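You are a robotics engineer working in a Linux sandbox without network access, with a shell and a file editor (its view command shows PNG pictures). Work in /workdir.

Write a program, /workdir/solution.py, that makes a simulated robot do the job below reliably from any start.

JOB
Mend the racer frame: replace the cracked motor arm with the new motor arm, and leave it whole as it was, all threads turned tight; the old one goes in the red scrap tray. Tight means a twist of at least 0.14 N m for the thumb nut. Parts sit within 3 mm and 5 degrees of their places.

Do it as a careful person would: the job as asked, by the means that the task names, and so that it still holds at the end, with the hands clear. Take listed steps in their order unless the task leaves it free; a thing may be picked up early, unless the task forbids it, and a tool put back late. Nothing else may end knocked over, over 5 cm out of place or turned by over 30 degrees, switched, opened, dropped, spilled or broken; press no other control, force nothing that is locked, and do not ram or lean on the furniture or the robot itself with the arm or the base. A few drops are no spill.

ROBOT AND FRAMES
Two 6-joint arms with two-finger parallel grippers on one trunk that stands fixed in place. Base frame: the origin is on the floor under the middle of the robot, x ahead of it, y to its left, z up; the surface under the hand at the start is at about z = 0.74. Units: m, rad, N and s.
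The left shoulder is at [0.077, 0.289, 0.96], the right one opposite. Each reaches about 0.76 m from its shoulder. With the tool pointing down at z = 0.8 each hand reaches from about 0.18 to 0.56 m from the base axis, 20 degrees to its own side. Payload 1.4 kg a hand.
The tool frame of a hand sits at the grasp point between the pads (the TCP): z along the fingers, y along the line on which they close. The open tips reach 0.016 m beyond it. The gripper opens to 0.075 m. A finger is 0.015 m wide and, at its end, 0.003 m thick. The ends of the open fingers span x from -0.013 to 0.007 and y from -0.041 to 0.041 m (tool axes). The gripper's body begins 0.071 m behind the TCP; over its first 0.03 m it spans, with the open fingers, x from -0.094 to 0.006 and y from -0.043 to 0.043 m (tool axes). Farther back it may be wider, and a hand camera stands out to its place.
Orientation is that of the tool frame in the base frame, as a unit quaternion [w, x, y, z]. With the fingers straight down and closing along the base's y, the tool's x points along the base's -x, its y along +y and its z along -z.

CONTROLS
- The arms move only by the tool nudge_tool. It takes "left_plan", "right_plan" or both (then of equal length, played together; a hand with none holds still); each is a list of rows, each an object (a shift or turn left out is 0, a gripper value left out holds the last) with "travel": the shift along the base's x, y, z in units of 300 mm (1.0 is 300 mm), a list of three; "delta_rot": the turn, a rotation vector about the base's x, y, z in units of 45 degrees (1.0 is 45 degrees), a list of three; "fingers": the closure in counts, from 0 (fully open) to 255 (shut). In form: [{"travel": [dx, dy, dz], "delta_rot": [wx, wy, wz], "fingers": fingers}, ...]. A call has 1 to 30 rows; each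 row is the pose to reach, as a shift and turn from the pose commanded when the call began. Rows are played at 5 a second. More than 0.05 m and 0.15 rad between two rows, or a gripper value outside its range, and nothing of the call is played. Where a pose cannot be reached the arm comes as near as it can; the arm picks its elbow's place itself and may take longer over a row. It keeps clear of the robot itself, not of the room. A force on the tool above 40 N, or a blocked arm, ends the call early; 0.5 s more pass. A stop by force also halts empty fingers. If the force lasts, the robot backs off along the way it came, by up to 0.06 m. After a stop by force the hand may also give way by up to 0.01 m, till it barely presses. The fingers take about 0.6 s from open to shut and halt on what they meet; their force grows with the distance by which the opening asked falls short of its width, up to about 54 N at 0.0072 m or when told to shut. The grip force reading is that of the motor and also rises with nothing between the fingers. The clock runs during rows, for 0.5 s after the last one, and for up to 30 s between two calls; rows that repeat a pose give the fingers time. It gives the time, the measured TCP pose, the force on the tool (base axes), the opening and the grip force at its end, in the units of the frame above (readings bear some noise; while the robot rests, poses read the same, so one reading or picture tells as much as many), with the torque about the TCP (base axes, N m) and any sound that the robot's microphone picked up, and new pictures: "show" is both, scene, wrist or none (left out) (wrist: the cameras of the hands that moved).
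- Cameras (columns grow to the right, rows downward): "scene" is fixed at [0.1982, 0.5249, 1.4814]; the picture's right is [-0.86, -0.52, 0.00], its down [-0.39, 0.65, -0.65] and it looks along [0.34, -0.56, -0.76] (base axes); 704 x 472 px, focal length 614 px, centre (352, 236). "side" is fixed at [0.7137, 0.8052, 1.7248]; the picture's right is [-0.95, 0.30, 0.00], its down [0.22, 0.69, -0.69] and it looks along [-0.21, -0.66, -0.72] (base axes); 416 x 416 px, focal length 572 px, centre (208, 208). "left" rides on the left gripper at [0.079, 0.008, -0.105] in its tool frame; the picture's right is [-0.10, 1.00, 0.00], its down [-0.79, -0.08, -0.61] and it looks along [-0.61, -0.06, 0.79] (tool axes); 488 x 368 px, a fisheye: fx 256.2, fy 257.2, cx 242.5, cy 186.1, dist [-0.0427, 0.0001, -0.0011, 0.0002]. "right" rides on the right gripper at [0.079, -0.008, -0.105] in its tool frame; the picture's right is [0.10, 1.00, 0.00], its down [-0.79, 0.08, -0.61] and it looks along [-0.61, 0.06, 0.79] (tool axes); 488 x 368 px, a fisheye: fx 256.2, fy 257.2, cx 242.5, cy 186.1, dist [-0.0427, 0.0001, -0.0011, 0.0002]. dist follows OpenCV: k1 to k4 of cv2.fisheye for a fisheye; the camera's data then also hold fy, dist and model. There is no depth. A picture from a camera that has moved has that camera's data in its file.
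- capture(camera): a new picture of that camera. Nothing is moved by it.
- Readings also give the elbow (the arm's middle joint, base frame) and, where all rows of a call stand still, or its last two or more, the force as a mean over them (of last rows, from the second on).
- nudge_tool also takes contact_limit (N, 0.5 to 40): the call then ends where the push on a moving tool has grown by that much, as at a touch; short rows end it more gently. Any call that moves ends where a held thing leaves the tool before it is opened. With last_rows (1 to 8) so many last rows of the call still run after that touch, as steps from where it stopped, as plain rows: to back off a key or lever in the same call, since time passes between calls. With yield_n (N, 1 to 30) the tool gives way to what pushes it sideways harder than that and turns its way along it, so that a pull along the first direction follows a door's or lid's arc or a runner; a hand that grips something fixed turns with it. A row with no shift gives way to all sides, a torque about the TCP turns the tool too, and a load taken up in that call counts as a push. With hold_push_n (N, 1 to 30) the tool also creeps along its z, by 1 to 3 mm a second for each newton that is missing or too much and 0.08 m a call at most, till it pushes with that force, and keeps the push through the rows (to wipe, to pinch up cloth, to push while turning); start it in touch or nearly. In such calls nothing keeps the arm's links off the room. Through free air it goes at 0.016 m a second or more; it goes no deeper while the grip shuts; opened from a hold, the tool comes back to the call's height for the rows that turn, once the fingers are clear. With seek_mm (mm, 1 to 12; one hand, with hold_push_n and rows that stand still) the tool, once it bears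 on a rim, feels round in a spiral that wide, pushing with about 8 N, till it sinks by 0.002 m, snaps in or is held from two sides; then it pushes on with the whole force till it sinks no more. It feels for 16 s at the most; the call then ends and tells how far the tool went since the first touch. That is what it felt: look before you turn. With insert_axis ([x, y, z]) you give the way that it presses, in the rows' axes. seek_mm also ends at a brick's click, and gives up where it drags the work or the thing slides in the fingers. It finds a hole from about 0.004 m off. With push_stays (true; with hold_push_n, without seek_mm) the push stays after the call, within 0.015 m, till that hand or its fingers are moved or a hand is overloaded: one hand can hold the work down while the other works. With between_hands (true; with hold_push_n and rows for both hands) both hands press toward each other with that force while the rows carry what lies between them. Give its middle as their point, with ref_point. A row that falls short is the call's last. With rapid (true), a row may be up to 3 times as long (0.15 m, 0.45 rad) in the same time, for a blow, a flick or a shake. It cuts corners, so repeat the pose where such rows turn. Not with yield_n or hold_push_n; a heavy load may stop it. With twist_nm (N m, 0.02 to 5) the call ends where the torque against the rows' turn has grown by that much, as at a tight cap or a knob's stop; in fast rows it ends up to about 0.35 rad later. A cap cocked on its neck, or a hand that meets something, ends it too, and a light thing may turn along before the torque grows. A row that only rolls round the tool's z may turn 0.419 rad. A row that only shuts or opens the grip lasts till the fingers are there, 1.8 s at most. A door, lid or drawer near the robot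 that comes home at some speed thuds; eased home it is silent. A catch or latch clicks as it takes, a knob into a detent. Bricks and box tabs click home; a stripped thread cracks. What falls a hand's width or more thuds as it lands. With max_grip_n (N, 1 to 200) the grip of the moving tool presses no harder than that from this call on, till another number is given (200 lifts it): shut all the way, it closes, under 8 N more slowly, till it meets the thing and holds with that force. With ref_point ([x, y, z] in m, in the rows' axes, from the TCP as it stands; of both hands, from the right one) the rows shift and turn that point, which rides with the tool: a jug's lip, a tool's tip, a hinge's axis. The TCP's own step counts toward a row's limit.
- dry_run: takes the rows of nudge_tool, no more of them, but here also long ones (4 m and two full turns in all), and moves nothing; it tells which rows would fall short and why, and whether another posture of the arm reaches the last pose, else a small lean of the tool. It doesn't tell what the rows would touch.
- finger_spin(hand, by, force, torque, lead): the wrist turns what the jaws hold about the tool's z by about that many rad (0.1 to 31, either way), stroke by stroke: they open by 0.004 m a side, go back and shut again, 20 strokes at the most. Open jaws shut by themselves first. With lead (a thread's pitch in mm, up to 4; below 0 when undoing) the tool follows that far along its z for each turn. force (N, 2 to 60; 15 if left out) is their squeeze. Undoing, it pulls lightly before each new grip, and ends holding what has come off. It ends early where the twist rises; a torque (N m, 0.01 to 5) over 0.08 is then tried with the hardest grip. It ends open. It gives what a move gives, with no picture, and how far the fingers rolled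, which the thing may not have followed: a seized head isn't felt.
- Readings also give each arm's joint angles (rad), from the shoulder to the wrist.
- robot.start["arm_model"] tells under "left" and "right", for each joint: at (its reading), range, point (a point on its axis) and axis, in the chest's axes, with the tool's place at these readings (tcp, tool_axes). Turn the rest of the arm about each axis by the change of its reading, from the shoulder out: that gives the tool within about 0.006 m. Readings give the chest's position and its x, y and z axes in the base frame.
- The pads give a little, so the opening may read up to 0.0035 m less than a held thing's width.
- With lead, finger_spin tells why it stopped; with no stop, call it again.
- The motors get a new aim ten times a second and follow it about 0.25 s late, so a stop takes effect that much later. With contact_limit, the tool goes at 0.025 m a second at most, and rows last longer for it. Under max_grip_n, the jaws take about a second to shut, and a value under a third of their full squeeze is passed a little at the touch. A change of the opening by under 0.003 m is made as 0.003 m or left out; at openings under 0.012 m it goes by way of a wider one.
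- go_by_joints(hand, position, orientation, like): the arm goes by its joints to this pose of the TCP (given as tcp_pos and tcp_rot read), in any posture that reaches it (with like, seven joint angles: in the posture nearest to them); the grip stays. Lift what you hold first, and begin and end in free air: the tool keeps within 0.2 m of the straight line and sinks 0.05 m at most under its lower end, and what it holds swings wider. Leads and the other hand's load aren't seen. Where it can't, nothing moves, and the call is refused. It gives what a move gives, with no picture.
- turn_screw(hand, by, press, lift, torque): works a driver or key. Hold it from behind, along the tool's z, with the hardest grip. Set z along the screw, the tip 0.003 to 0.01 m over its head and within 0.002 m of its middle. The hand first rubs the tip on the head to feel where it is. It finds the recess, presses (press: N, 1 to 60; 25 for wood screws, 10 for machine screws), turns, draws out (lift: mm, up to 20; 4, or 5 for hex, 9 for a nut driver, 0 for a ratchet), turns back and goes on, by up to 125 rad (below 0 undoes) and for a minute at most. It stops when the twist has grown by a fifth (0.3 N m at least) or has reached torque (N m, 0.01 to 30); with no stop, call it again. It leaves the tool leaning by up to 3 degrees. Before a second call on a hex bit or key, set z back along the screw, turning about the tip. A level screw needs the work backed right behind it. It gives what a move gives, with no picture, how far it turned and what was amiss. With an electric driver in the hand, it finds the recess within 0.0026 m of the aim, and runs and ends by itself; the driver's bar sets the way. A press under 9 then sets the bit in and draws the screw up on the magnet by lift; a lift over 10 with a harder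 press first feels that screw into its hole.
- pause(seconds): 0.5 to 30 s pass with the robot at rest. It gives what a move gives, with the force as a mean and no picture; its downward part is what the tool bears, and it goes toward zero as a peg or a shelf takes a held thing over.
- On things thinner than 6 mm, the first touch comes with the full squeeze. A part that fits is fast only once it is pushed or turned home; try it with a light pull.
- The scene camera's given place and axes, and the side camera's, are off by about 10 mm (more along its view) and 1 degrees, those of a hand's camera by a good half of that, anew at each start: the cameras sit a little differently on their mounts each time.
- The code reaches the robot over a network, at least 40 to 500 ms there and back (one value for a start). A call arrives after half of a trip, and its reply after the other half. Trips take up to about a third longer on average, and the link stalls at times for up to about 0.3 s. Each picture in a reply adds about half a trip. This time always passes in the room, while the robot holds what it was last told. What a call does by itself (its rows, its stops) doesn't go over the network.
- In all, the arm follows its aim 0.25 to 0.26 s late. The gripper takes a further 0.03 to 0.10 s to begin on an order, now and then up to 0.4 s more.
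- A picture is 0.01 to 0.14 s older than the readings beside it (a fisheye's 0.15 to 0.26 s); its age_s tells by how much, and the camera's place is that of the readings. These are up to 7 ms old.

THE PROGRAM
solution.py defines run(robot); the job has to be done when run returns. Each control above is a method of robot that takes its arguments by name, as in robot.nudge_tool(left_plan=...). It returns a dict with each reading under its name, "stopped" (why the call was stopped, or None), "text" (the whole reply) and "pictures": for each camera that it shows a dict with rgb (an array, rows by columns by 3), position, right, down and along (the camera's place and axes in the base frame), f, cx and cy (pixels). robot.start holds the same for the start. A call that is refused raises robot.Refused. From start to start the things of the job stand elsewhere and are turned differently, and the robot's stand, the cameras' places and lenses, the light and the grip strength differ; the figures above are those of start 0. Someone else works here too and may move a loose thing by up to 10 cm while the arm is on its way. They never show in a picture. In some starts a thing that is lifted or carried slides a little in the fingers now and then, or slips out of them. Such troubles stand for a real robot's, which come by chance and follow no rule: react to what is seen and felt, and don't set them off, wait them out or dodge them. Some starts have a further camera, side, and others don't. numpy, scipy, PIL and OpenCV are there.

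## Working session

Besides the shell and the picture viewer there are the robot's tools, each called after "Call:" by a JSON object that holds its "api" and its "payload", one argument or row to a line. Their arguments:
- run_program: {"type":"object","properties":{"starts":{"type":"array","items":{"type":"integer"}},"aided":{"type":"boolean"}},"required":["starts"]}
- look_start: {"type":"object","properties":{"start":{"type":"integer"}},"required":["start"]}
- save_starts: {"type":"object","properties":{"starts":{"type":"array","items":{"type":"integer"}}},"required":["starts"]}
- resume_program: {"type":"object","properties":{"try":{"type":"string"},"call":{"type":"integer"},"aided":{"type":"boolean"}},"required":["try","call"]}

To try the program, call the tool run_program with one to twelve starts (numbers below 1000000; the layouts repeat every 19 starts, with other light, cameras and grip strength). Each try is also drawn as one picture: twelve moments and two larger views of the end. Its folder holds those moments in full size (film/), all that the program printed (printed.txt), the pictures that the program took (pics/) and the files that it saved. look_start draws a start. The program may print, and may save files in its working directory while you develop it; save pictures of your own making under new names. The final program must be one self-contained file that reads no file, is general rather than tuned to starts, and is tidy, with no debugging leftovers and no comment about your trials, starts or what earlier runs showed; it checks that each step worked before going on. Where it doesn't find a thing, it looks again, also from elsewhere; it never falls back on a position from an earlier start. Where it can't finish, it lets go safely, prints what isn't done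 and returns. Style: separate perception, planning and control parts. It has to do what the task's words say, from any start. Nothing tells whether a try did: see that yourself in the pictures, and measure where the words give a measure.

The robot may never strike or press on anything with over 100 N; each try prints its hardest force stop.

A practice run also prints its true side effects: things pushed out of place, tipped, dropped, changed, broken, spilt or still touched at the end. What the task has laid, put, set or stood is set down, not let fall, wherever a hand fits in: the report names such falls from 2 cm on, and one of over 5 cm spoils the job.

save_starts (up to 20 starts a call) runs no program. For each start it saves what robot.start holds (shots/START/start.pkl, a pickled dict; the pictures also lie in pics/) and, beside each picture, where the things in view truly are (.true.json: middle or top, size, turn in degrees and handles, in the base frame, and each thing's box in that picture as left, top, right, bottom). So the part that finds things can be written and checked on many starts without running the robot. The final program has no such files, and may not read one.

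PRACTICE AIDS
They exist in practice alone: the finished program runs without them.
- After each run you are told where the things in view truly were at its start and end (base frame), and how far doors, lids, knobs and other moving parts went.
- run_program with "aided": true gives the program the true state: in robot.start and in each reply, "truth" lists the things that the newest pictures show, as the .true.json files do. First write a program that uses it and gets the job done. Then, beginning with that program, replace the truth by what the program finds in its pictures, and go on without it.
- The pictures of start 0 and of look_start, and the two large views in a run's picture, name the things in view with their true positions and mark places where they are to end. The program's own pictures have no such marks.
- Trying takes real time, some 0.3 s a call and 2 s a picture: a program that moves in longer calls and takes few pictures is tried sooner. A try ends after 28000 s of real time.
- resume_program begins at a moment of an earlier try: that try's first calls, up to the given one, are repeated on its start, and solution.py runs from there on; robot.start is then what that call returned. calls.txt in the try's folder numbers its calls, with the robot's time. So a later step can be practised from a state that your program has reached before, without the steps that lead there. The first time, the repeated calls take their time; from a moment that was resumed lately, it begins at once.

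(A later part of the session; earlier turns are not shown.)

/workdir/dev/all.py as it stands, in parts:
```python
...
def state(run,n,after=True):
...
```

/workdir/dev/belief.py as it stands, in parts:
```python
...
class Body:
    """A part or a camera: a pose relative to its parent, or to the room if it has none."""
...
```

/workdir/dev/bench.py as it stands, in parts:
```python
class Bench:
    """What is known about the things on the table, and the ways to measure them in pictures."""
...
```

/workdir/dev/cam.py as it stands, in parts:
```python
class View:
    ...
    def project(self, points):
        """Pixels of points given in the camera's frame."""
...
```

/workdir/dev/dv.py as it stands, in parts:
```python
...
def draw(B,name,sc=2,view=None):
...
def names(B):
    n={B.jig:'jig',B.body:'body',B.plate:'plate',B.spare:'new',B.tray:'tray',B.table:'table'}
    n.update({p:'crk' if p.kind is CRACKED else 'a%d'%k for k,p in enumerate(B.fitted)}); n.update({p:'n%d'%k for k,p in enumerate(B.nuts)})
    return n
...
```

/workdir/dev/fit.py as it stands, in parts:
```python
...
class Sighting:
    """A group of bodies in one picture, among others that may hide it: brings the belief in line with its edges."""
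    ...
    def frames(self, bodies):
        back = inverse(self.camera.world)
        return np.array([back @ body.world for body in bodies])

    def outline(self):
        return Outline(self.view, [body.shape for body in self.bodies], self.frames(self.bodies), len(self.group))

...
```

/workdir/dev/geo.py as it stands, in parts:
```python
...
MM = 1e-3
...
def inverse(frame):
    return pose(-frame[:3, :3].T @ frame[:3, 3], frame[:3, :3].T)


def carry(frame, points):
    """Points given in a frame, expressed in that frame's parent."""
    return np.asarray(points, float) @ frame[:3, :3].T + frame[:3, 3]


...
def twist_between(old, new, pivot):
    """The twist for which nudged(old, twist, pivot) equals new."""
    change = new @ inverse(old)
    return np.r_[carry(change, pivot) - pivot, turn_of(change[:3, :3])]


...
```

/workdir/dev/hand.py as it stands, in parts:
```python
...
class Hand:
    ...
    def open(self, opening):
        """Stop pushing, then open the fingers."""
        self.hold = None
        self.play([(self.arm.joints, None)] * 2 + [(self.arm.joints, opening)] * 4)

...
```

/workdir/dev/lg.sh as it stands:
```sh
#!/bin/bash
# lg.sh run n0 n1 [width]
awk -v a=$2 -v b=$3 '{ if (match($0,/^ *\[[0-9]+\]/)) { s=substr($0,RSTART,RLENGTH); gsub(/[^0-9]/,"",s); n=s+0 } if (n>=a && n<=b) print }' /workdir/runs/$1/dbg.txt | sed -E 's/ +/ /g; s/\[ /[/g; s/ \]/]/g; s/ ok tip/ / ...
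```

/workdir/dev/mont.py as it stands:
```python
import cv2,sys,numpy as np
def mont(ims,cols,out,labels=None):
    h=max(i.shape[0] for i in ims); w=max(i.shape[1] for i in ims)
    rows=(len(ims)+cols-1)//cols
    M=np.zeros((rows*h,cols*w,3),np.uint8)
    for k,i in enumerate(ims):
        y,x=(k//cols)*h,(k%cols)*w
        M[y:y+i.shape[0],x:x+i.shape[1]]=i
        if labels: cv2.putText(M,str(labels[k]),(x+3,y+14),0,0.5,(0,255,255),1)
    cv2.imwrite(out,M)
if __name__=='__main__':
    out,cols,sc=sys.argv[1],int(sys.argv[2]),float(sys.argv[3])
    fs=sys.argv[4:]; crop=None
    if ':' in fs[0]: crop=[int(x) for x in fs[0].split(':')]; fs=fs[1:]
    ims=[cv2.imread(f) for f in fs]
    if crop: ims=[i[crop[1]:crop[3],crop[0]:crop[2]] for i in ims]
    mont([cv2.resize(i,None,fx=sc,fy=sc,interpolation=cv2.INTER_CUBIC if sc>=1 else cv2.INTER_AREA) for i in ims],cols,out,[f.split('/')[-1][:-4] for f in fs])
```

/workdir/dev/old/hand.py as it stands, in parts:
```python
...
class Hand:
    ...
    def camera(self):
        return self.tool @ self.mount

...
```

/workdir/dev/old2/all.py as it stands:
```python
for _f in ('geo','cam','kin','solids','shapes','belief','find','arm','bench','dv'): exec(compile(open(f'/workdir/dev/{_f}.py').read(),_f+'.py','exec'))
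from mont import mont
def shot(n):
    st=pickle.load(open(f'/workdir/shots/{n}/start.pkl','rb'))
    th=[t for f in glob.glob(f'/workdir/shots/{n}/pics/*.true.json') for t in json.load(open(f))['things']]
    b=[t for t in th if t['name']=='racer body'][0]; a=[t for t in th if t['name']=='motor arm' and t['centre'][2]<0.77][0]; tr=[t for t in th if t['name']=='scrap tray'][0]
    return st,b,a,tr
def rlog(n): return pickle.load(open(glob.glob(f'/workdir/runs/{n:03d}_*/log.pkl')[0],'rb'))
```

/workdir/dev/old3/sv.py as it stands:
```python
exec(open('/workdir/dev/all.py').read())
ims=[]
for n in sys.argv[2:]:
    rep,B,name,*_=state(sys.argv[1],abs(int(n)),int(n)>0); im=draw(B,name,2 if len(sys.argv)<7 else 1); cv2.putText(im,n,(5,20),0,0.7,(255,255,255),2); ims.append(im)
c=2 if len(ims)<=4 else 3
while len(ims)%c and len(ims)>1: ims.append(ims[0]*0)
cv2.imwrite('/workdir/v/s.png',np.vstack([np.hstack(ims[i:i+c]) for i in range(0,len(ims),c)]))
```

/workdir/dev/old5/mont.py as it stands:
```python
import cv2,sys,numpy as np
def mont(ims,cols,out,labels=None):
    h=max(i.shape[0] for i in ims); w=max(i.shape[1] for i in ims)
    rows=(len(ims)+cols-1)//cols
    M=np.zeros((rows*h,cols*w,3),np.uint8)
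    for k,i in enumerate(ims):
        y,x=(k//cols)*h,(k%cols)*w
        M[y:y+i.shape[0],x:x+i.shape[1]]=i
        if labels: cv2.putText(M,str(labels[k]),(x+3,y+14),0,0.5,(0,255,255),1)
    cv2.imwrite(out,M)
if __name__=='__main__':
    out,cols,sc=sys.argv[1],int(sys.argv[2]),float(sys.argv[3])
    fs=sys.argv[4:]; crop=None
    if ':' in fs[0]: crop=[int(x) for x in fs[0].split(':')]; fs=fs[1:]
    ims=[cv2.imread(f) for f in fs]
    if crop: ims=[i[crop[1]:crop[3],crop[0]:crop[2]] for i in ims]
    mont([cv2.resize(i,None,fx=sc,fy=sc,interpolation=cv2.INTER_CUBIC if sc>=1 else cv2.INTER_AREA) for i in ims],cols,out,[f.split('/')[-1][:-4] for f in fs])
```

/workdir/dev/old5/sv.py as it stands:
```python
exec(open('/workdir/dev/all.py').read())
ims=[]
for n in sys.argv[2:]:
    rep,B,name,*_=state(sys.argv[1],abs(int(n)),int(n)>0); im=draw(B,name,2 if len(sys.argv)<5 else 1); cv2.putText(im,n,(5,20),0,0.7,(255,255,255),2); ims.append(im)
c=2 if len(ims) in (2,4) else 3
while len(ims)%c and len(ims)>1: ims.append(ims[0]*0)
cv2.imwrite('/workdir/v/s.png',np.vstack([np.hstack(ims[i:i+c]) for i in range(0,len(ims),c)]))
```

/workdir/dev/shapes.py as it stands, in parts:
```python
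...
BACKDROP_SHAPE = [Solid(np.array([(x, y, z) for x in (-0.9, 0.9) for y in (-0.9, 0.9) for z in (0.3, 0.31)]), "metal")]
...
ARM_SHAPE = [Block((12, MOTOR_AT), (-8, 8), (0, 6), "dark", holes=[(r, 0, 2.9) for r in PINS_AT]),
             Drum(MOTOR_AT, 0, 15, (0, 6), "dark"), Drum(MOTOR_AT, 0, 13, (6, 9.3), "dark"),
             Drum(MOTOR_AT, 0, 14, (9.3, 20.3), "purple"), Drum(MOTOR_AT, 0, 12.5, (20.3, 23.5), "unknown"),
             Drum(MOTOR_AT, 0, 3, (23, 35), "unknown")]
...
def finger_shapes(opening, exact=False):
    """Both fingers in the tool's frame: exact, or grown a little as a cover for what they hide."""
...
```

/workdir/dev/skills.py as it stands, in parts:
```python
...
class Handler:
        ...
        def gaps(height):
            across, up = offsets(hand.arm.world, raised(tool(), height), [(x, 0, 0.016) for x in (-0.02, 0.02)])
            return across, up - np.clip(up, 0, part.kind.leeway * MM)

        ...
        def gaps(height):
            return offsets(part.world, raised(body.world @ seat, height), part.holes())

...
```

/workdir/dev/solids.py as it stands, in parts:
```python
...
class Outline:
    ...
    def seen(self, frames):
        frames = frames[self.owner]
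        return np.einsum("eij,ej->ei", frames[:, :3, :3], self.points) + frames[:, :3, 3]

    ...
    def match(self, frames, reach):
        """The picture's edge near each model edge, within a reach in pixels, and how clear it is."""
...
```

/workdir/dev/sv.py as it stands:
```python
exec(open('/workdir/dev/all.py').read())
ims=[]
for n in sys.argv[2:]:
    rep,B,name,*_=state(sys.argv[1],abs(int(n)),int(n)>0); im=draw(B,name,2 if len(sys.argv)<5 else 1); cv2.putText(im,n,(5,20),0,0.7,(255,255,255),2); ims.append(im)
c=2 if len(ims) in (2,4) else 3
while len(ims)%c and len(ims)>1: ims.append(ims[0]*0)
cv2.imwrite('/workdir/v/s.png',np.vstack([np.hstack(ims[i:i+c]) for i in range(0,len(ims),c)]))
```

View /workdir/v/s.png

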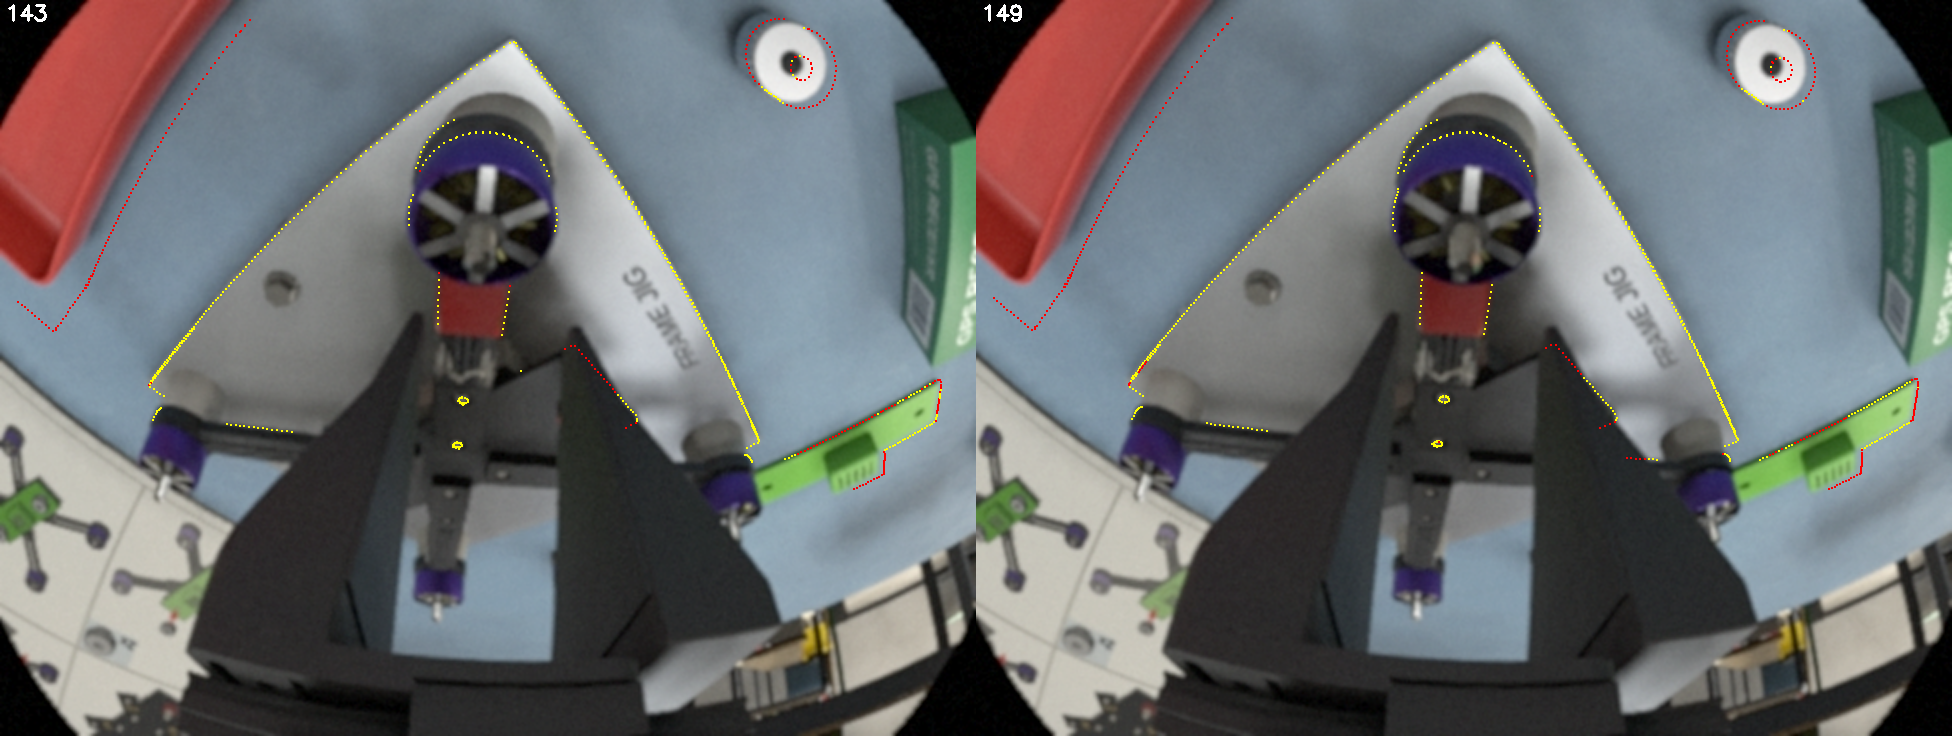

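```bash
cd /workdir/dev; cat > t50.py <<'E'
exec(open('/workdir/dev/all.py').read())
files=sorted(glob.glob('/workdir/runs/016*/start.pkl'))+sorted(glob.glob('/workdir/shots/*/start.pkl'))*int(sys.argv[1])
ims=[]
for f in files:
    st=pickle.load(open(f,'rb')); B=Bench(st); s=f.split('/')[-2]
    for side,A in B.arms.items():
        m=inverse(A.read)@B.views[side].reported; d=twist_between(m,A.camera.state,m[:3,3])/U
        A.fingers.shape=finger_shapes(A.opening,True); bd=Body(B.belief,BACKDROP_SHAPE,np.eye(4),A.camera)
        S=Sighting(B.views[side],A.camera,[A.fingers],[bd]); ol=S.outline(); fr=S.frames([A.fingers]); fo,cl=ol.match(fr,1.5); g=ol.gaps(fr,fo)[0]
        s+='  %s %s %d/%d'%(side[0],d,((abs(g)<1)&(cl>.3)).sum(),len(g))
        if f.split('/')[-2] in sys.argv[2:]:
            im=cv2.resize((255*(B.views[side].rgb[:,:,::-1]/255)**0.7).astype(np.uint8),None,fx=2,fy=2)
            for p,gg,c in zip(B.views[side].project(ol.seen(fr)),g,cl):
                x,y=np.round((p+.5)*2-.5).astype(int); im[y:y+2,x:x+2]=(0,255,255) if abs(gg)<1 and c>.3 else (0,0,255)
            ims.append(im)
    print(s)
if ims: cv2.imwrite('/workdir/v/s.png',np.vstack([np.hstack(ims[i:i+2]) for i in range(0,len(ims),2)]))
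E
python3 t50.py 0 016_start54; python3 - <<'E'
import pickle
f=open('/workdir/runs/016_start54/raw.pkl','rb')
while True:
    try: n,s,a,q,r=pickle.load(f)
    except EOFError: break
    if n in (144,150,155): print(n,r['right_grip_width'],r['right_gripper_force'],r['right_force'])
E
```

```text
016_start38  l [-6.6  1.3  3.1 -0.4 -0.  -0.1] 87/96  r [-1.7  6.1  5.2 -0.1  0.7 -0.1] 100/100
016_start39  l [ 3.7  2.8 -7.1  0.1  0.3 -0.2] 96/96  r [ 4.   2.9 -7.8 -0.1 -0.1 -0.1] 90/96
016_start40  l [-10.    4.3  10.2   0.2   0.5  -0.4] 93/100  r [-0.8 -3.2 -7.5 -0.3 -0.1  0.2] 91/94
016_start43  l [-9.5 -0.5 11.3  0.6 -0.7 -0.3] 97/100  r [ 3.8  3.8 -0.6 -0.8  0.   0.4] 93/100
016_start45  l [-2.3  0.2  1.7  0.1  0.1 -0.3] 86/96  r [-2.1  5.9  2.4 -0.2  0.4  0.1] 96/100
016_start46  l [-2.8 -4.1  2.6  0.  -0.3  0. ] 94/100  r [-2.3  1.2  2.6 -0.4 -0.2  0.2] 94/100
016_start47  l [-7.  -3.3  3.7 -0.1  0.2 -0.2] 91/96  r [ 1.4 -2.4  1.9 -0.5 -0.   0.2] 96/100
016_start48  l [ 1.   1.3 -2.2 -0.2 -0.  -0.1] 96/96  r [-9.9  0.4  0.4 -0.1 -0.1 -0. ] 91/94
016_start50  l [-5.  -1.6  3.4  0.1  0.4 -0. ] 94/96  r [-10.1  -1.8   7.4   0.1   0.1  -0.1] 93/96
016_start51  l [-2.4 -2.6 -5.9 -0.3 -0.4  0.1] 90/94  r [-2.9  6.  -2.8 -0.6  0.1  0.2] 93/94
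016_start54  l [ 1.9  0.7  4.7  0.4  0.7 -0.4] 92/102  r [-1.7  4.2  1.3 -0.3 -0.2  0.3] 53/100
016_start56  l [-8.  -0.8  5.4 -0.6  0.   0.4] 93/96  r [ 0.7 -4.5 -6.7  0.   0.5  0.2] 91/94
144 0.0 39.8 [0.4, 0.5, 0.2]
150 0.0 39.1 [-0.8, -1.2, 0.5]
155 0.0 12.2 [-1.5, -0.7, 0.7]
```

View /workdir/v/s.png

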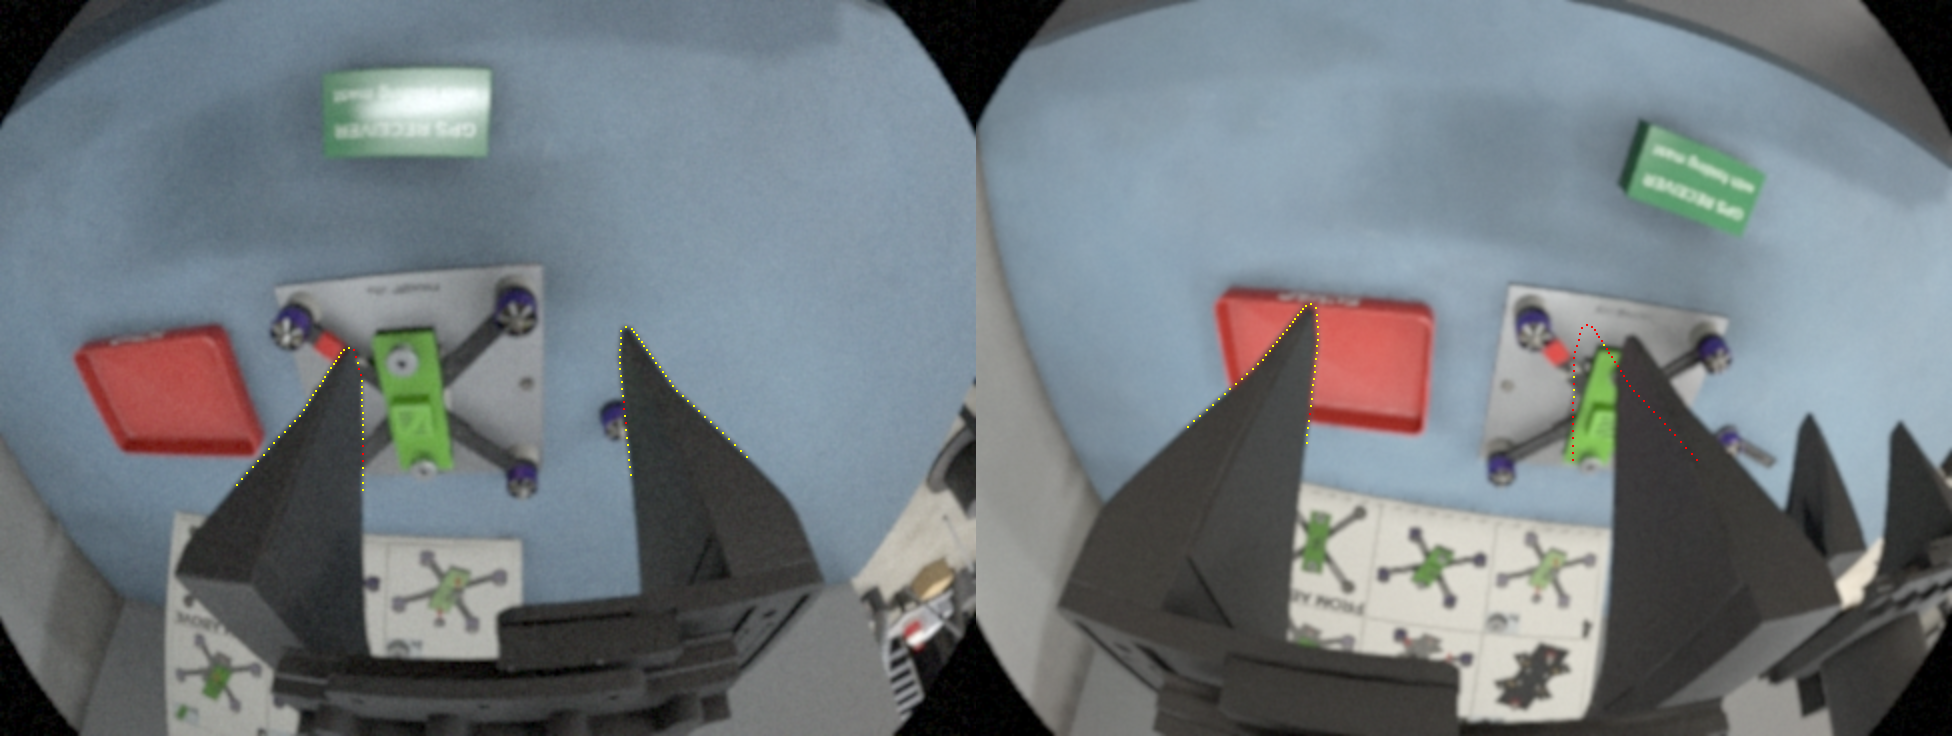

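```bash
cd /workdir/dev; ./lg.sh 016_start48 161 176 215 | grep -v "stops so far"; python3 sv.py 016_start48 162 164 175 190
```

```text
[161]  [245.2 278.4 15.7 57.] w34.5 F[-0.4 -0.2 0.7] !racer 20/23 () new 195/242 | motor true [241 279 17] y58 t0 err [8. 3.2 0.5]
[162]  [245.9 278.3 2. 56.9] w34.7 F[-1.9 -0.6 14.4] !racer 0/0 () new 155/221 | motor true [241 279 17] y58 t0 err [7.9 3.5 0.5]
[163] -- take_hold
[163]  [244.9 278.7 1.8 56.7] w14.9 F[-2.5 1.2 13.7] new 92/99 new 90/97 !racer 0/0 () held [-280.9 174.3 -0.1 57.7 0.7] | motor true [240 280 17] y58 t0 err [7.8 2.9 0.6]
[164]  [245.7 278.6 18.7 56.9] w14.9 F[-0.6 1. -1.] new 72/99 new 80/95 !racer 33/34 () held [-279.9 174.3 16.5 57.8 0.5] | motor true [240 280 34] y58 t0 err [8.6 3. 0.4]
[164] -- offer
[166]  [442.7 1.8 84. -135.5] w14.9 F[-1.8 1.4 -1.2] new 41/49 new 42/50 racer 650/679 () held [1.2 0.4 83. -134.6 0.8] | motor true [432 1 98] y-135 t1 err [6.8 -3.1 1.5]
[167]  [439.9 2.6 39.1 -135.9] w14.9 F[2.1 -1.8 0.5] new 28/44 new 25/40 racer 621/661 () held [-1.4 0.5 37.8 -135.2 0.7] | motor true [429 1 54] y-135 t1 err [7.1 -2.3 0.7]
[168]  [441.2 0. 34.2 -136.1] w14.9 F[0.7 0.1 -0.5] new 28/39 new 26/35 racer 593/636 () held [-0.1 -2.2 32.5 -135.3 0.3] | motor true [430 0 49] y-135 t0 err [7.4 -3.6 0.8]
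[169]  [441.2 0.2 34.1 -136.] w14.9 F[0.5 -1. -0.1] !new 25/57 !new 24/55 racer 589/636 () held [-0.2 -2. 32.5 -135.2 0.2] | motor true [430 0 49] y-135 t0 err [7.4 -3.5 0.7]
[170]  [441.7 0.8 34. -136.] w14.9 F[0. -0.9 -0.2] !new 25/56 new 25/41 racer 611/669 () held [-1. -4.1 39.4 -136. 5.7] | motor true [430 0 49] y-135 t0 err [5. -5.8 0.9]
[171]  [444.6 5.6 36.2 -134.8] w14.9 F[-4.5 1.4 -0.7] new 24/27 new 22/26 racer 612/670 () held [0.6 1.6 36.1 -134.7 0.9] | motor true [434 6 52] y-134 t5 err [4.7 -6.3 0.6]
[172]  [444.4 4.2 34.8 -134.6] w14.9 F[-3. 2.4 0.5] new 23/27 new 32/37 racer 599/661 () held [0.1 -0. 33.5 -134.6 0.1] | motor true [434 4 50] y-134 t5 err [4.5 -5.7 1.]
[173]  [444.6 4.2 34.7 -134.7] w14.9 F[-1.2 0.5 3.] new 30/36 new 30/36 racer 597/659 () held [0.8 0. 34.3 -135. 0.4] | motor true [434 4 50] y-134 t5 err [4.9 -5.5 1.3]
[174]  [444.7 4.4 34.7 -134.9] w14.9 F[0.5 -0.8 5.2] new 33/36 new 34/37 racer 600/659 () held [1.1 0.1 34.4 -135.3 0.5] | motor true [434 5 50] y-134 t5 err [5.1 -6.2 1.4]
[175]  [445. 4.4 34.8 -134.7] w14.9 F[0.4 0.2 2.7] new 30/36 new 30/36 racer 588/654 () held [1.1 0.2 34.2 -135. 0.3] | motor true [434 5 50] y-134 t5 err [5.4 -6.2 1.4]
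[176]  [445.2 4.4 34.6 -134.7] w14.9 F[0.7 -0.5 4.4] new 28/36 new 28/36 racer 590/654 () held [1.2 0.2 34. -135. 0.2] | motor true [434 5 50] y-134 t5 err [5.5 -6.2 1.2]
 offer -> [1.2 10.9]
[176] -- offer
```

View /workdir/v/s.png

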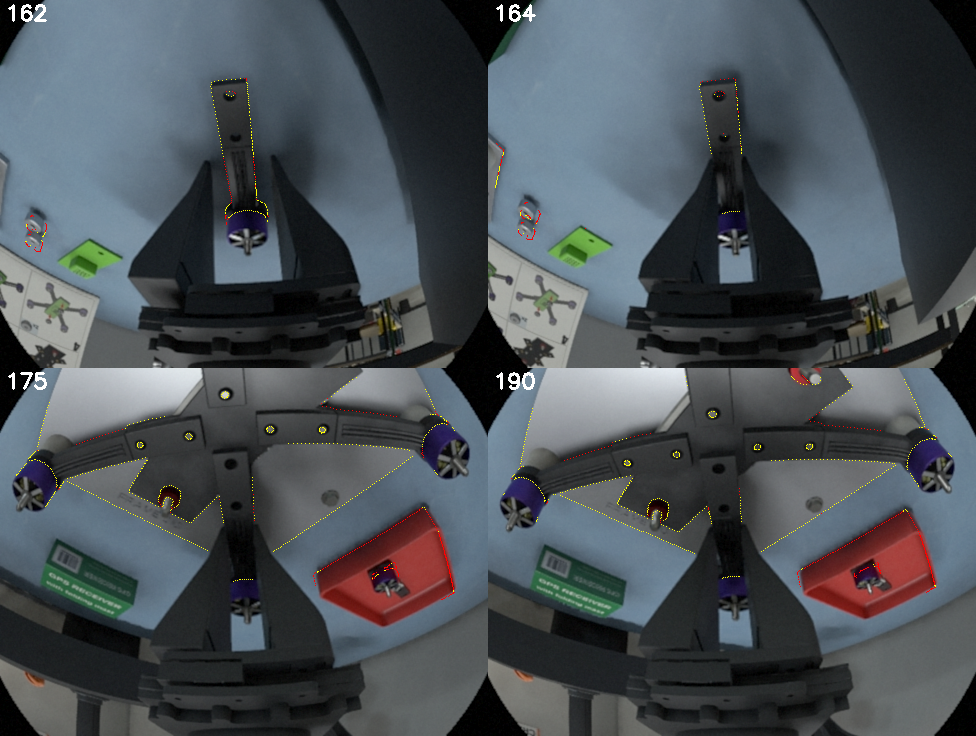

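```bash
cd /workdir/dev; cat > zp.py <<'E'
exec(open('/workdir/dev/all.py').read())
# zp.py run:n:part:x ... zoom on a point of a part
ims=[]
for a in sys.argv[1:]:
    run,n,p,x0=a.split(':'); rep,B,name,*_=state('0%s_start%s'%tuple(run.split('/')),abs(int(n)),int(n)>0); part={v:k for k,v in names(B).items()}[p]
    if p=='new': part.shape=ARM_SHAPE
    sc=4; im=draw(B,name,sc); c=B.views[name].project(carry(inverse(B.cameras[name].world)@part.world,(float(x0)*MM,0,0.006)))
    x,y=(c*sc).astype(int); h=55*sc; im=cv2.copyMakeBorder(im,h,h,h,h,0)[y:y+2*h,x:x+2*h].copy(); cv2.putText(im,a,(5,20),0,0.6,(255,255,255),1); ims.append(im)
c=2 if len(ims) in (2,4) else 3
while len(ims)%c and len(ims)>1: ims.append(ims[0]*0)
cv2.imwrite('/workdir/v/s.png',np.vstack([np.hstack(ims[i:i+c]) for i in range(0,len(ims),c)]))
E
for s in 39 47 40 50; do grep -A12 "STEP 5" ../runs/016_start$s/dbg.txt | grep "hold (" | head -1; grep -m1 -B1 "offer ->" ../runs/016_start$s/dbg.txt | cut -c1-130; done; python3 zp.py 16/48:162:new:35 16/48:164:new:35 16/48:168:new:35 16/48:166:new:35 16/51:197:new:35 16/51:198:new:35
```

```text
    hold ('left', 0, -10)
[158] ok  tip [ 435.3   99.5   25.8 -135.5] w15.1 F[-1.4 -0.4  5.1] new 17/19 new 17/19 racer 711/745 () held [  -0.2    0.1   23.
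    offer -> [0.3 0.7]
    hold ('left', 0, -10)
[156] ok  tip [ 444.9  154.3   25.5 -134.6] w15.1 F[-2.5  0.2  2.5] new 14/21 new 19/21 racer 731/744 () held [   0.    -1.4   25.
    offer -> [1.2 2.6]
    hold ('left', 180, 10)
[159] ok  tip [483.2 106.2  25.7  45.1] w14.8 F[-2.4  1.   1.5] new 82/100 new 86/101 racer 457/503 () held [  -0.4   -0.1   23.5 
    offer -> [0.4 0.5]
    hold ('left', 180, 10)
[156] ok  tip [432.4  51.4  25.5  45.1] w14.9 F[-0.8  0.   2.6] new 98/103 new 98/103 racer 523/555 () held [  -0.9    0.3   24.1 
    offer -> [0.8 1.1]
```

View /workdir/v/s.png

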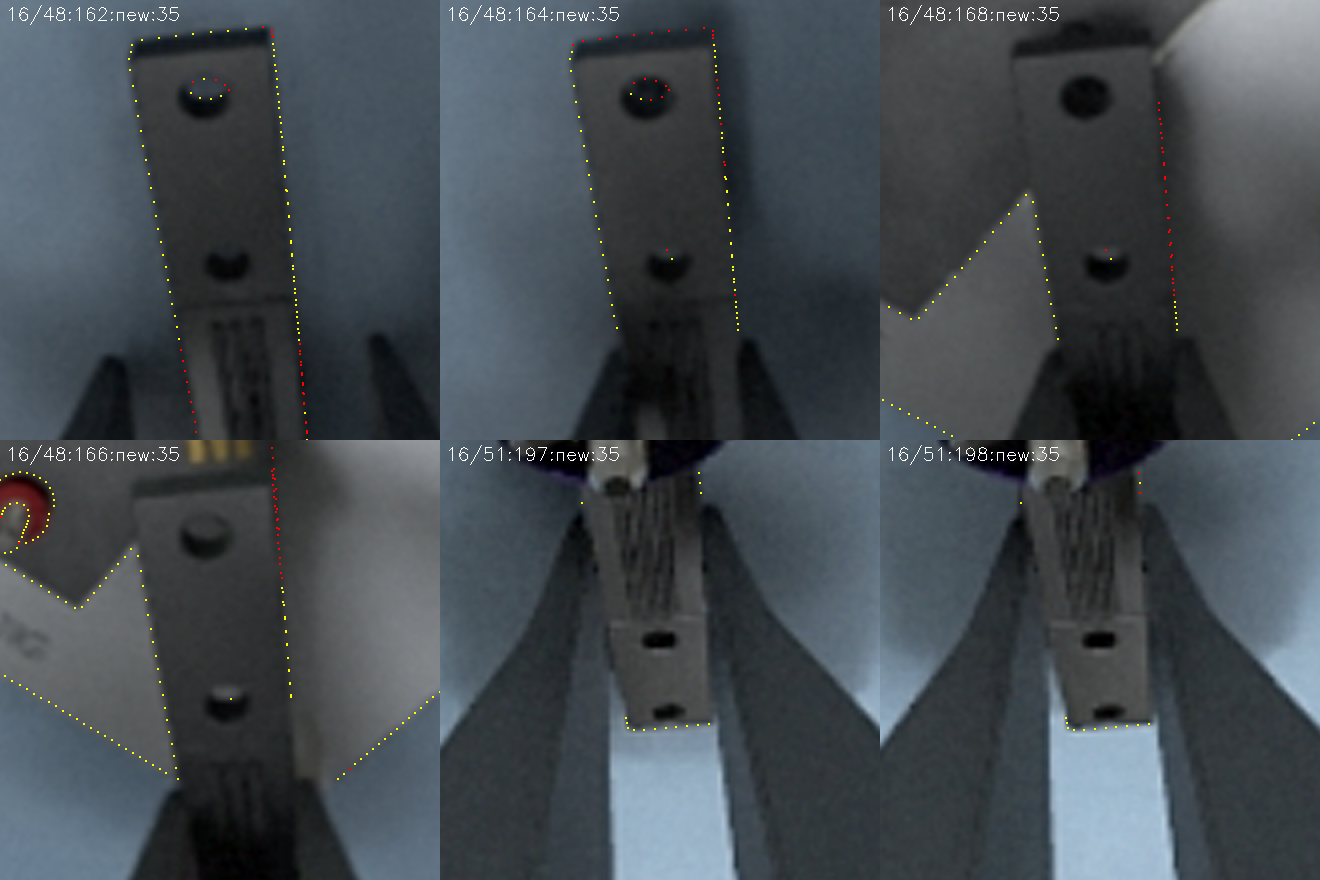

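```bash
cd /workdir/dev; for s in 43 38 40; do grep -h "BAD\|askew\|SETB" ../runs/016_start$s/dbg.txt | sed -E 's/ +/ /g; s/tip \[[^]]*\] w[0-9.]+ F\[[^]]*\]//' | cut -c1-130 | head -9; echo; done; grep -c BAD ../runs/016_*/dbg.txt | cut -d_ -f2 | tr '\n' ' '
```

```text
[320] BAD  racer 542/698 (n0 36/65 n1 44/81 plate 102/139 new 2/2) h 5.16 | thumb true [582 150 46] y-5 t0 err [-4.2 -2.2 0.2]
[328] BAD  racer 548/679 (n0 44/65 n1 48/81 plate 95/134 new 5/5) h 4.92 | thumb true [582 150 46] y-144 t0 err [-4.7 -2. -0.1]
[329] BAD  racer 543/683 (n0 43/65 n1 44/81 plate 98/134 new 5/6) h 4.94 | thumb true [582 150 46] y-144 t0 err [-4.7 -2. -0.1]
[330] SETBACK the thumb nut was not where it was expected
[341] BAD  racer 531/686 (n0 40/66 n1 41/80 plate 99/137 new 3/4) h 3.74 | thumb true [582 150 45] y155 t0 err [-4.4 -2.6 -0.3]
[344] BAD  racer 549/698 (n0 41/66 n1 45/81 plate 101/139 new 4/6) h 3.35 | thumb true [582 150 44] y17 t0 err [-4.4 -2.7 0.3]
[349] BAD  racer 530/679 (n0 40/66 n1 39/82 plate 95/129 new 4/6) h 2.59 | thumb true [582 150 43] y96 t0 err [-4.1 -2.7 0.6]
[350] BAD  racer 530/680 (n0 41/66 n1 40/82 plate 96/130 new 5/6) h 2.59 | thumb true [582 150 43] y96 t0 err [-4. -2.6 0.6]
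[351] SETBACK the thumb nut was not where it was expected

[71] BAD  racer 538/657 (crk 80/89 n1 38/67 plate 136/152) h 1.66 | thumb true [582 51 42] y128 t0 err [-0.1 -7.2 0.7]
[72] BAD  racer 527/658 (crk 80/89 n1 33/67 plate 134/150) h 1.72 | thumb true [582 51 42] y128 t0 err [-0.2 -7.2 0.7]
[73] SETBACK the thumb nut was not where it was expected
[319] BAD  racer 69/113 () !n1 45/90 | thumb true [388 53 8] y-55 t0 err [-3.4 -1.4 0. ]
[323] BAD  racer 83/128 (new 0/11) !n1 44/90 | thumb true [388 53 8] y-55 t0 err [-2.9 -1.3 0. ]
[326] BAD  racer 77/114 (new 0/2) !n1 44/88 | thumb true [388 53 8] y-55 t0 err [-5.6 -2.1 0. ]
[327] BAD  racer 81/114 (new 0/1) !n1 47/89 | thumb true [388 53 8] y-55 t0 err [-5.6 -2.2 0. ]
[330] BAD  racer 570/717 (n0 50/51 plate 145/153 new 100/117) !n1 9/95 | thumb true [388 53 8] y-55 t0 err [-213. -49. 0.]
[334] SETBACK the thumb nut was not where it was expected

[278] BAD  racer 575/701 (n0 51/70 n1 47/79 plate 102/135 new 1/2) h 5.54 | thumb true [582 150 46] y137 t0 err [1.3 1.9 0.5]
[279] BAD  racer 576/702 (n0 55/72 n1 47/79 plate 103/134 new 1/2) h 5.55 | thumb true [582 150 46] y137 t0 err [1.2 1.8 0.5]
[280] SETBACK the thumb nut was not where it was expected
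[289] SETBACK the fingers did not get around the thumb nut
[305] BAD  racer 598/724 (n0 70/82 n1 44/80 plate 103/135 new 3/5) h 4.05 | thumb true [582 149 45] y-63 t0 err [0.4 1.6 0.1]
[320] BAD  racer 593/714 (n0 74/86 n1 45/80 plate 99/131 new 5/7) h 1.29 | thumb true [582 150 42] y39 t0 err [0.6 0.4 0.3]

start38/dbg.txt:10 start39/dbg.txt:1 start40/dbg.txt:4 start43/dbg.txt:9 start45/dbg.txt:0 start46/dbg.txt:0 start47/dbg.txt:0 start48/dbg.txt:2 start50/dbg.txt:3 start51/dbg.txt:1 start54/dbg.txt:0 start56/dbg.txt:1 
```

```bash
cd /workdir/dev; python3 zp.py 16/43:329:n1:0 16/43:349:n1:0 16/38:72:n1:0 16/38:326:n1:0 16/38:-330:n1:0 16/40:279:n1:0;  ./lg.sh 016_start38 324 336 170;  ./lg.sh 016_start40 280 289 120; ./lg.sh 016_start45 545 554 120
```

```text
[324]  [386.1 52.5 4.9 -6.1] w39.4 F[-0.1 -0.1 0.8] racer 81/126 (new 0/11) n1 49/89 | thumb true [388 53 8] y-55 t0 err [-3.7 -2.2 0.]
[325]  [382.8 53.4 4.3 -6.5] w39.4 F[-0.7 0.5 -0.6] racer 76/108 () n1 54/89 | thumb true [388 53 8] y-55 t0 err [-5.5 -2. 0.]
[326] BAD tip [383. 52.9 4.7 -6.4] w39.4 F[0.5 -1. -1.3] racer 77/114 (new 0/2) !n1 44/88 | thumb true [388 53 8] y-55 t0 err [-5.6 -2.1 0.]
[326] -- wait
[327] BAD tip [382.8 52.7 4.8 -6.4] w39.4 F[0.5 -0.4 -1.3] racer 81/114 (new 0/1) !n1 47/89 | thumb true [388 53 8] y-55 t0 err [-5.6 -2.2 0.]
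[327] -- seek
 search scene thumb nut 0.82 [246. 24. 0. 0. 0.]
 search side thumb nut 0.86 [210. 39. 0. 0. 0.]
 search left thumb nut 0.81 [717. 543. 0. 0. 0.]
[329] -- look_at
[329] -- rest
[330]  [217.2 36.3 86.3 -59.7] w39.4 F[1.1 -0.4 0.3] racer 559/718 (n0 49/52 plate 141/152 new 99/117)
 search left thumb nut 0.00 [175. 4. 0. 0. 0.]
[330] BAD tip [216.3 36. 86.4 -59.6] w39.4 F[1.1 -0.4 0.3] racer 570/717 (n0 50/51 plate 145/153 new 100/117) !n1 9/95 | thumb true [388 53 8] y-55 t0 err [-213. -49. 0.]
[330] -- look_at
[330] -- rest
[331]  [400.7 122.5 164. -28.7] w39.4 F[-1.8 0.9 -0.3] racer 989/1042 (n0 90/90 plate 145/154 new 100/104)
 search scene thumb nut 0.94 [387. 54. 0. 0. 0.]
 search side thumb nut 0.88 [387. 54. 0. 0. 0.]
 search left thumb nut 0.94 [384. 51. 0. 0. 0.]
[333] -- look_at
[333] -- rest
[334]  [386. 53.8 76.5 -36.6] w39.4 F[1.6 -0.8 -0.1] racer 586/656 (n0 13/16 plate 88/95 new 69/72)
 search left thumb nut 0.82 [385. 52. 0. 0. 0.]
[334]  [386.1 53.8 76.4 -36.6] w39.4 F[1.6 -0.8 -0.1] racer 590/656 (n0 13/16 plate 88/95 new 67/71) n1 65/81 | thumb true [388 53 8] y-55 t0 err [-4.3 -1.2 0.]
[334] SETBACK the thumb nut was not where it was expected
[334] ==== STEP 8 screwing a thumb nut on
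[334] -- rest
 sweep [35. -75. 25.]
[334] -- start_on_thread
 hold ('left', 0, 35)
[334] -- rest
[334] -- close_in
[335] BAD tip [383.7 50.1 76.8 0.] w39.4 F[0.7 -0.2 -0.8] racer 558/782 (n0 65/79 plate 143/168 new 95/116) !n1 43/92 | thumb true [388 53 8] y-55 t0 err [-4.4 -1.1 0.]
[335] -- wait
[336]  [383.3 50.1 76.8 0.] w39.4 F[1.2 -1.8 -1.1] racer 587/779 (n0 65/79 plate 143/168 new 91/113) n1 57/92 | thumb true [388 53 8] y-55 t0 err [-5.3 -1.4 0.]
[280]  [579.7 150.1 76. -15.9] w33.3 F[1.4 -1.7 -0.3] racer 586/703 (n1 71/91 plate 106/112 new 35/39) h 5.49 | thumb tr
[280] SETBACK the thumb nut was not where it was expected
[280] ==== STEP 8 screwing a thumb nut on
[280] -- rest
 sweep [35. -85. 55.]
[280] -- close_in
[281]  [587.4 155.4 82.4 55.2] w39.3 F[-0.6 0.6 -0.3] racer 645/757 (n0 55/68 n1 70/85 plate 83/107) h 5.49 | thumb true
[282]  [584.7 155.9 65.5 54.9] w39.3 F[-2.3 1.5 0.5] racer 655/764 (n0 73/82 n1 56/77 plate 99/125 new 0/1) h 5.49 | thu
[283]  [585.1 155.5 40.3 55.] w39.3 F[-0.1 -0.4 0.6] racer 592/695 (n0 64/83 n1 69/79 plate 102/137 new 1/3) h 5.48 | th
[284]  [584.9 155.3 42.4 54.8] w39.3 F[2.5 -1.6 0.] racer 596/707 (n0 71/85 n1 61/78 plate 101/136 new 3/4) h 5.47 | thu
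[285]  [584.6 154.9 42.2 54.8] w39.3 F[4.2 -1.6 -0.6] racer 602/703 (n0 72/86 n1 71/76 plate 101/136 new 3/4) h 5.46 | t
[286]  [583.4 154.7 41.7 54.6] w39.3 F[1.9 -2.1 0.4] racer 592/698 (n0 76/85 n1 60/75 plate 100/138 new 3/5) h 5.47 | th
[287]  [582.9 154.8 45.2 54.7] w39.3 F[0.4 1. -0.2] racer 612/718 (n0 74/82 n1 47/74 plate 107/140 new 3/4) h 5.47 | thu
[288]  [585.9 153.5 51.6 55.6] w39.3 F[-3. 2.6 -0.1] racer 629/724 (n0 78/82 n1 57/78 plate 102/133 new 3/3) h 5.47 | th
[289]  [586.8 153.3 51.7 55.3] w39.3 F[0. -0.2 0.4] racer 603/700 (n0 63/69 n1 51/78 plate 103/131 new 3/3) h 5.46 | thu
[289] SETBACK the fingers did not get around the thumb nut
[289] ==== STEP 8 screwing a thumb nut on
[289] -- rest
 sweep [35. -85. 55.]
[289] -- close_in
[545]  [596.1 36.3 63.4 -52.2] w39.5 F[1.2 0.9 -0.3] racer 634/796 (n0 54/63 n1 67/75 plate 84/132 new 83/87) h 0.07 | t
[545] ==== STEP 9 checking the first thumb nut again
[545] -- rest
 sweep [10. -90. 80.]
[545] -- close_in
[546]  [482.3 48.8 75.3 80.2] w39.5 F[-0.7 0.6 -1.1] racer 912/1073 (n0 77/84 n1 74/88 plate 88/166 new 72/76) h -0.39 |
[547]  [485.6 47.4 63.1 80.2] w39.5 F[-0.2 -0.7 -0.4] racer 908/1046 (n0 76/85 n1 83/89 plate 92/158 new 76/80) h -0.39 
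[548]  [484.3 47.9 35.4 80.] w39.5 F[-2. 1.8 0.2] racer 742/883 (n0 65/82 n1 83/88 plate 84/153 new 77/82) h -0.38 | thu
[549]  [484.3 47.8 35.4 80.] w39.5 F[-0.9 -0.5 -0.2] racer 733/864 (n0 63/83 n1 83/89 plate 90/153 new 78/80) h -0.38 | 
[550]  [484. 48.7 34.7 80.] w39.6 F[2.4 -1. 0.6] racer 714/824 (n0 59/82 n1 86/90 plate 91/136 new 80/81) h -0.37 | thum
[551]  [483.9 48.6 34.7 80.] w39.6 F[1.1 -1.2 0.] racer 711/812 (n0 63/82 n1 81/90 plate 88/124 new 79/81) h -0.37 | thu
[552]  [483.7 48.6 34.7 80.] w39.6 F[2.6 -1.9 -0.9] racer 712/809 (n0 66/89 n1 83/90 plate 85/114 new 79/81) h -0.37 | t
[553]  [481.9 49.3 35.4 80.] w39.5 F[3.6 -0.8 -1.2] racer 722/840 (n0 71/91 n1 81/89 plate 85/134 new 80/82) h -0.37 | t
[554]  [484.4 47.1 41.7 80.] w39.5 F[-1.2 0.7 0.4] racer 770/870 (n0 68/88 n1 86/91 plate 76/111 new 79/81) h -0.37 | th
[554] SETBACK the fingers did not get around the thumb nut
[554] ==== STEP 9 checking the first thumb nut again
[554] -- rest
 sweep [10. -90. 80.]
[554] -- close_in
```

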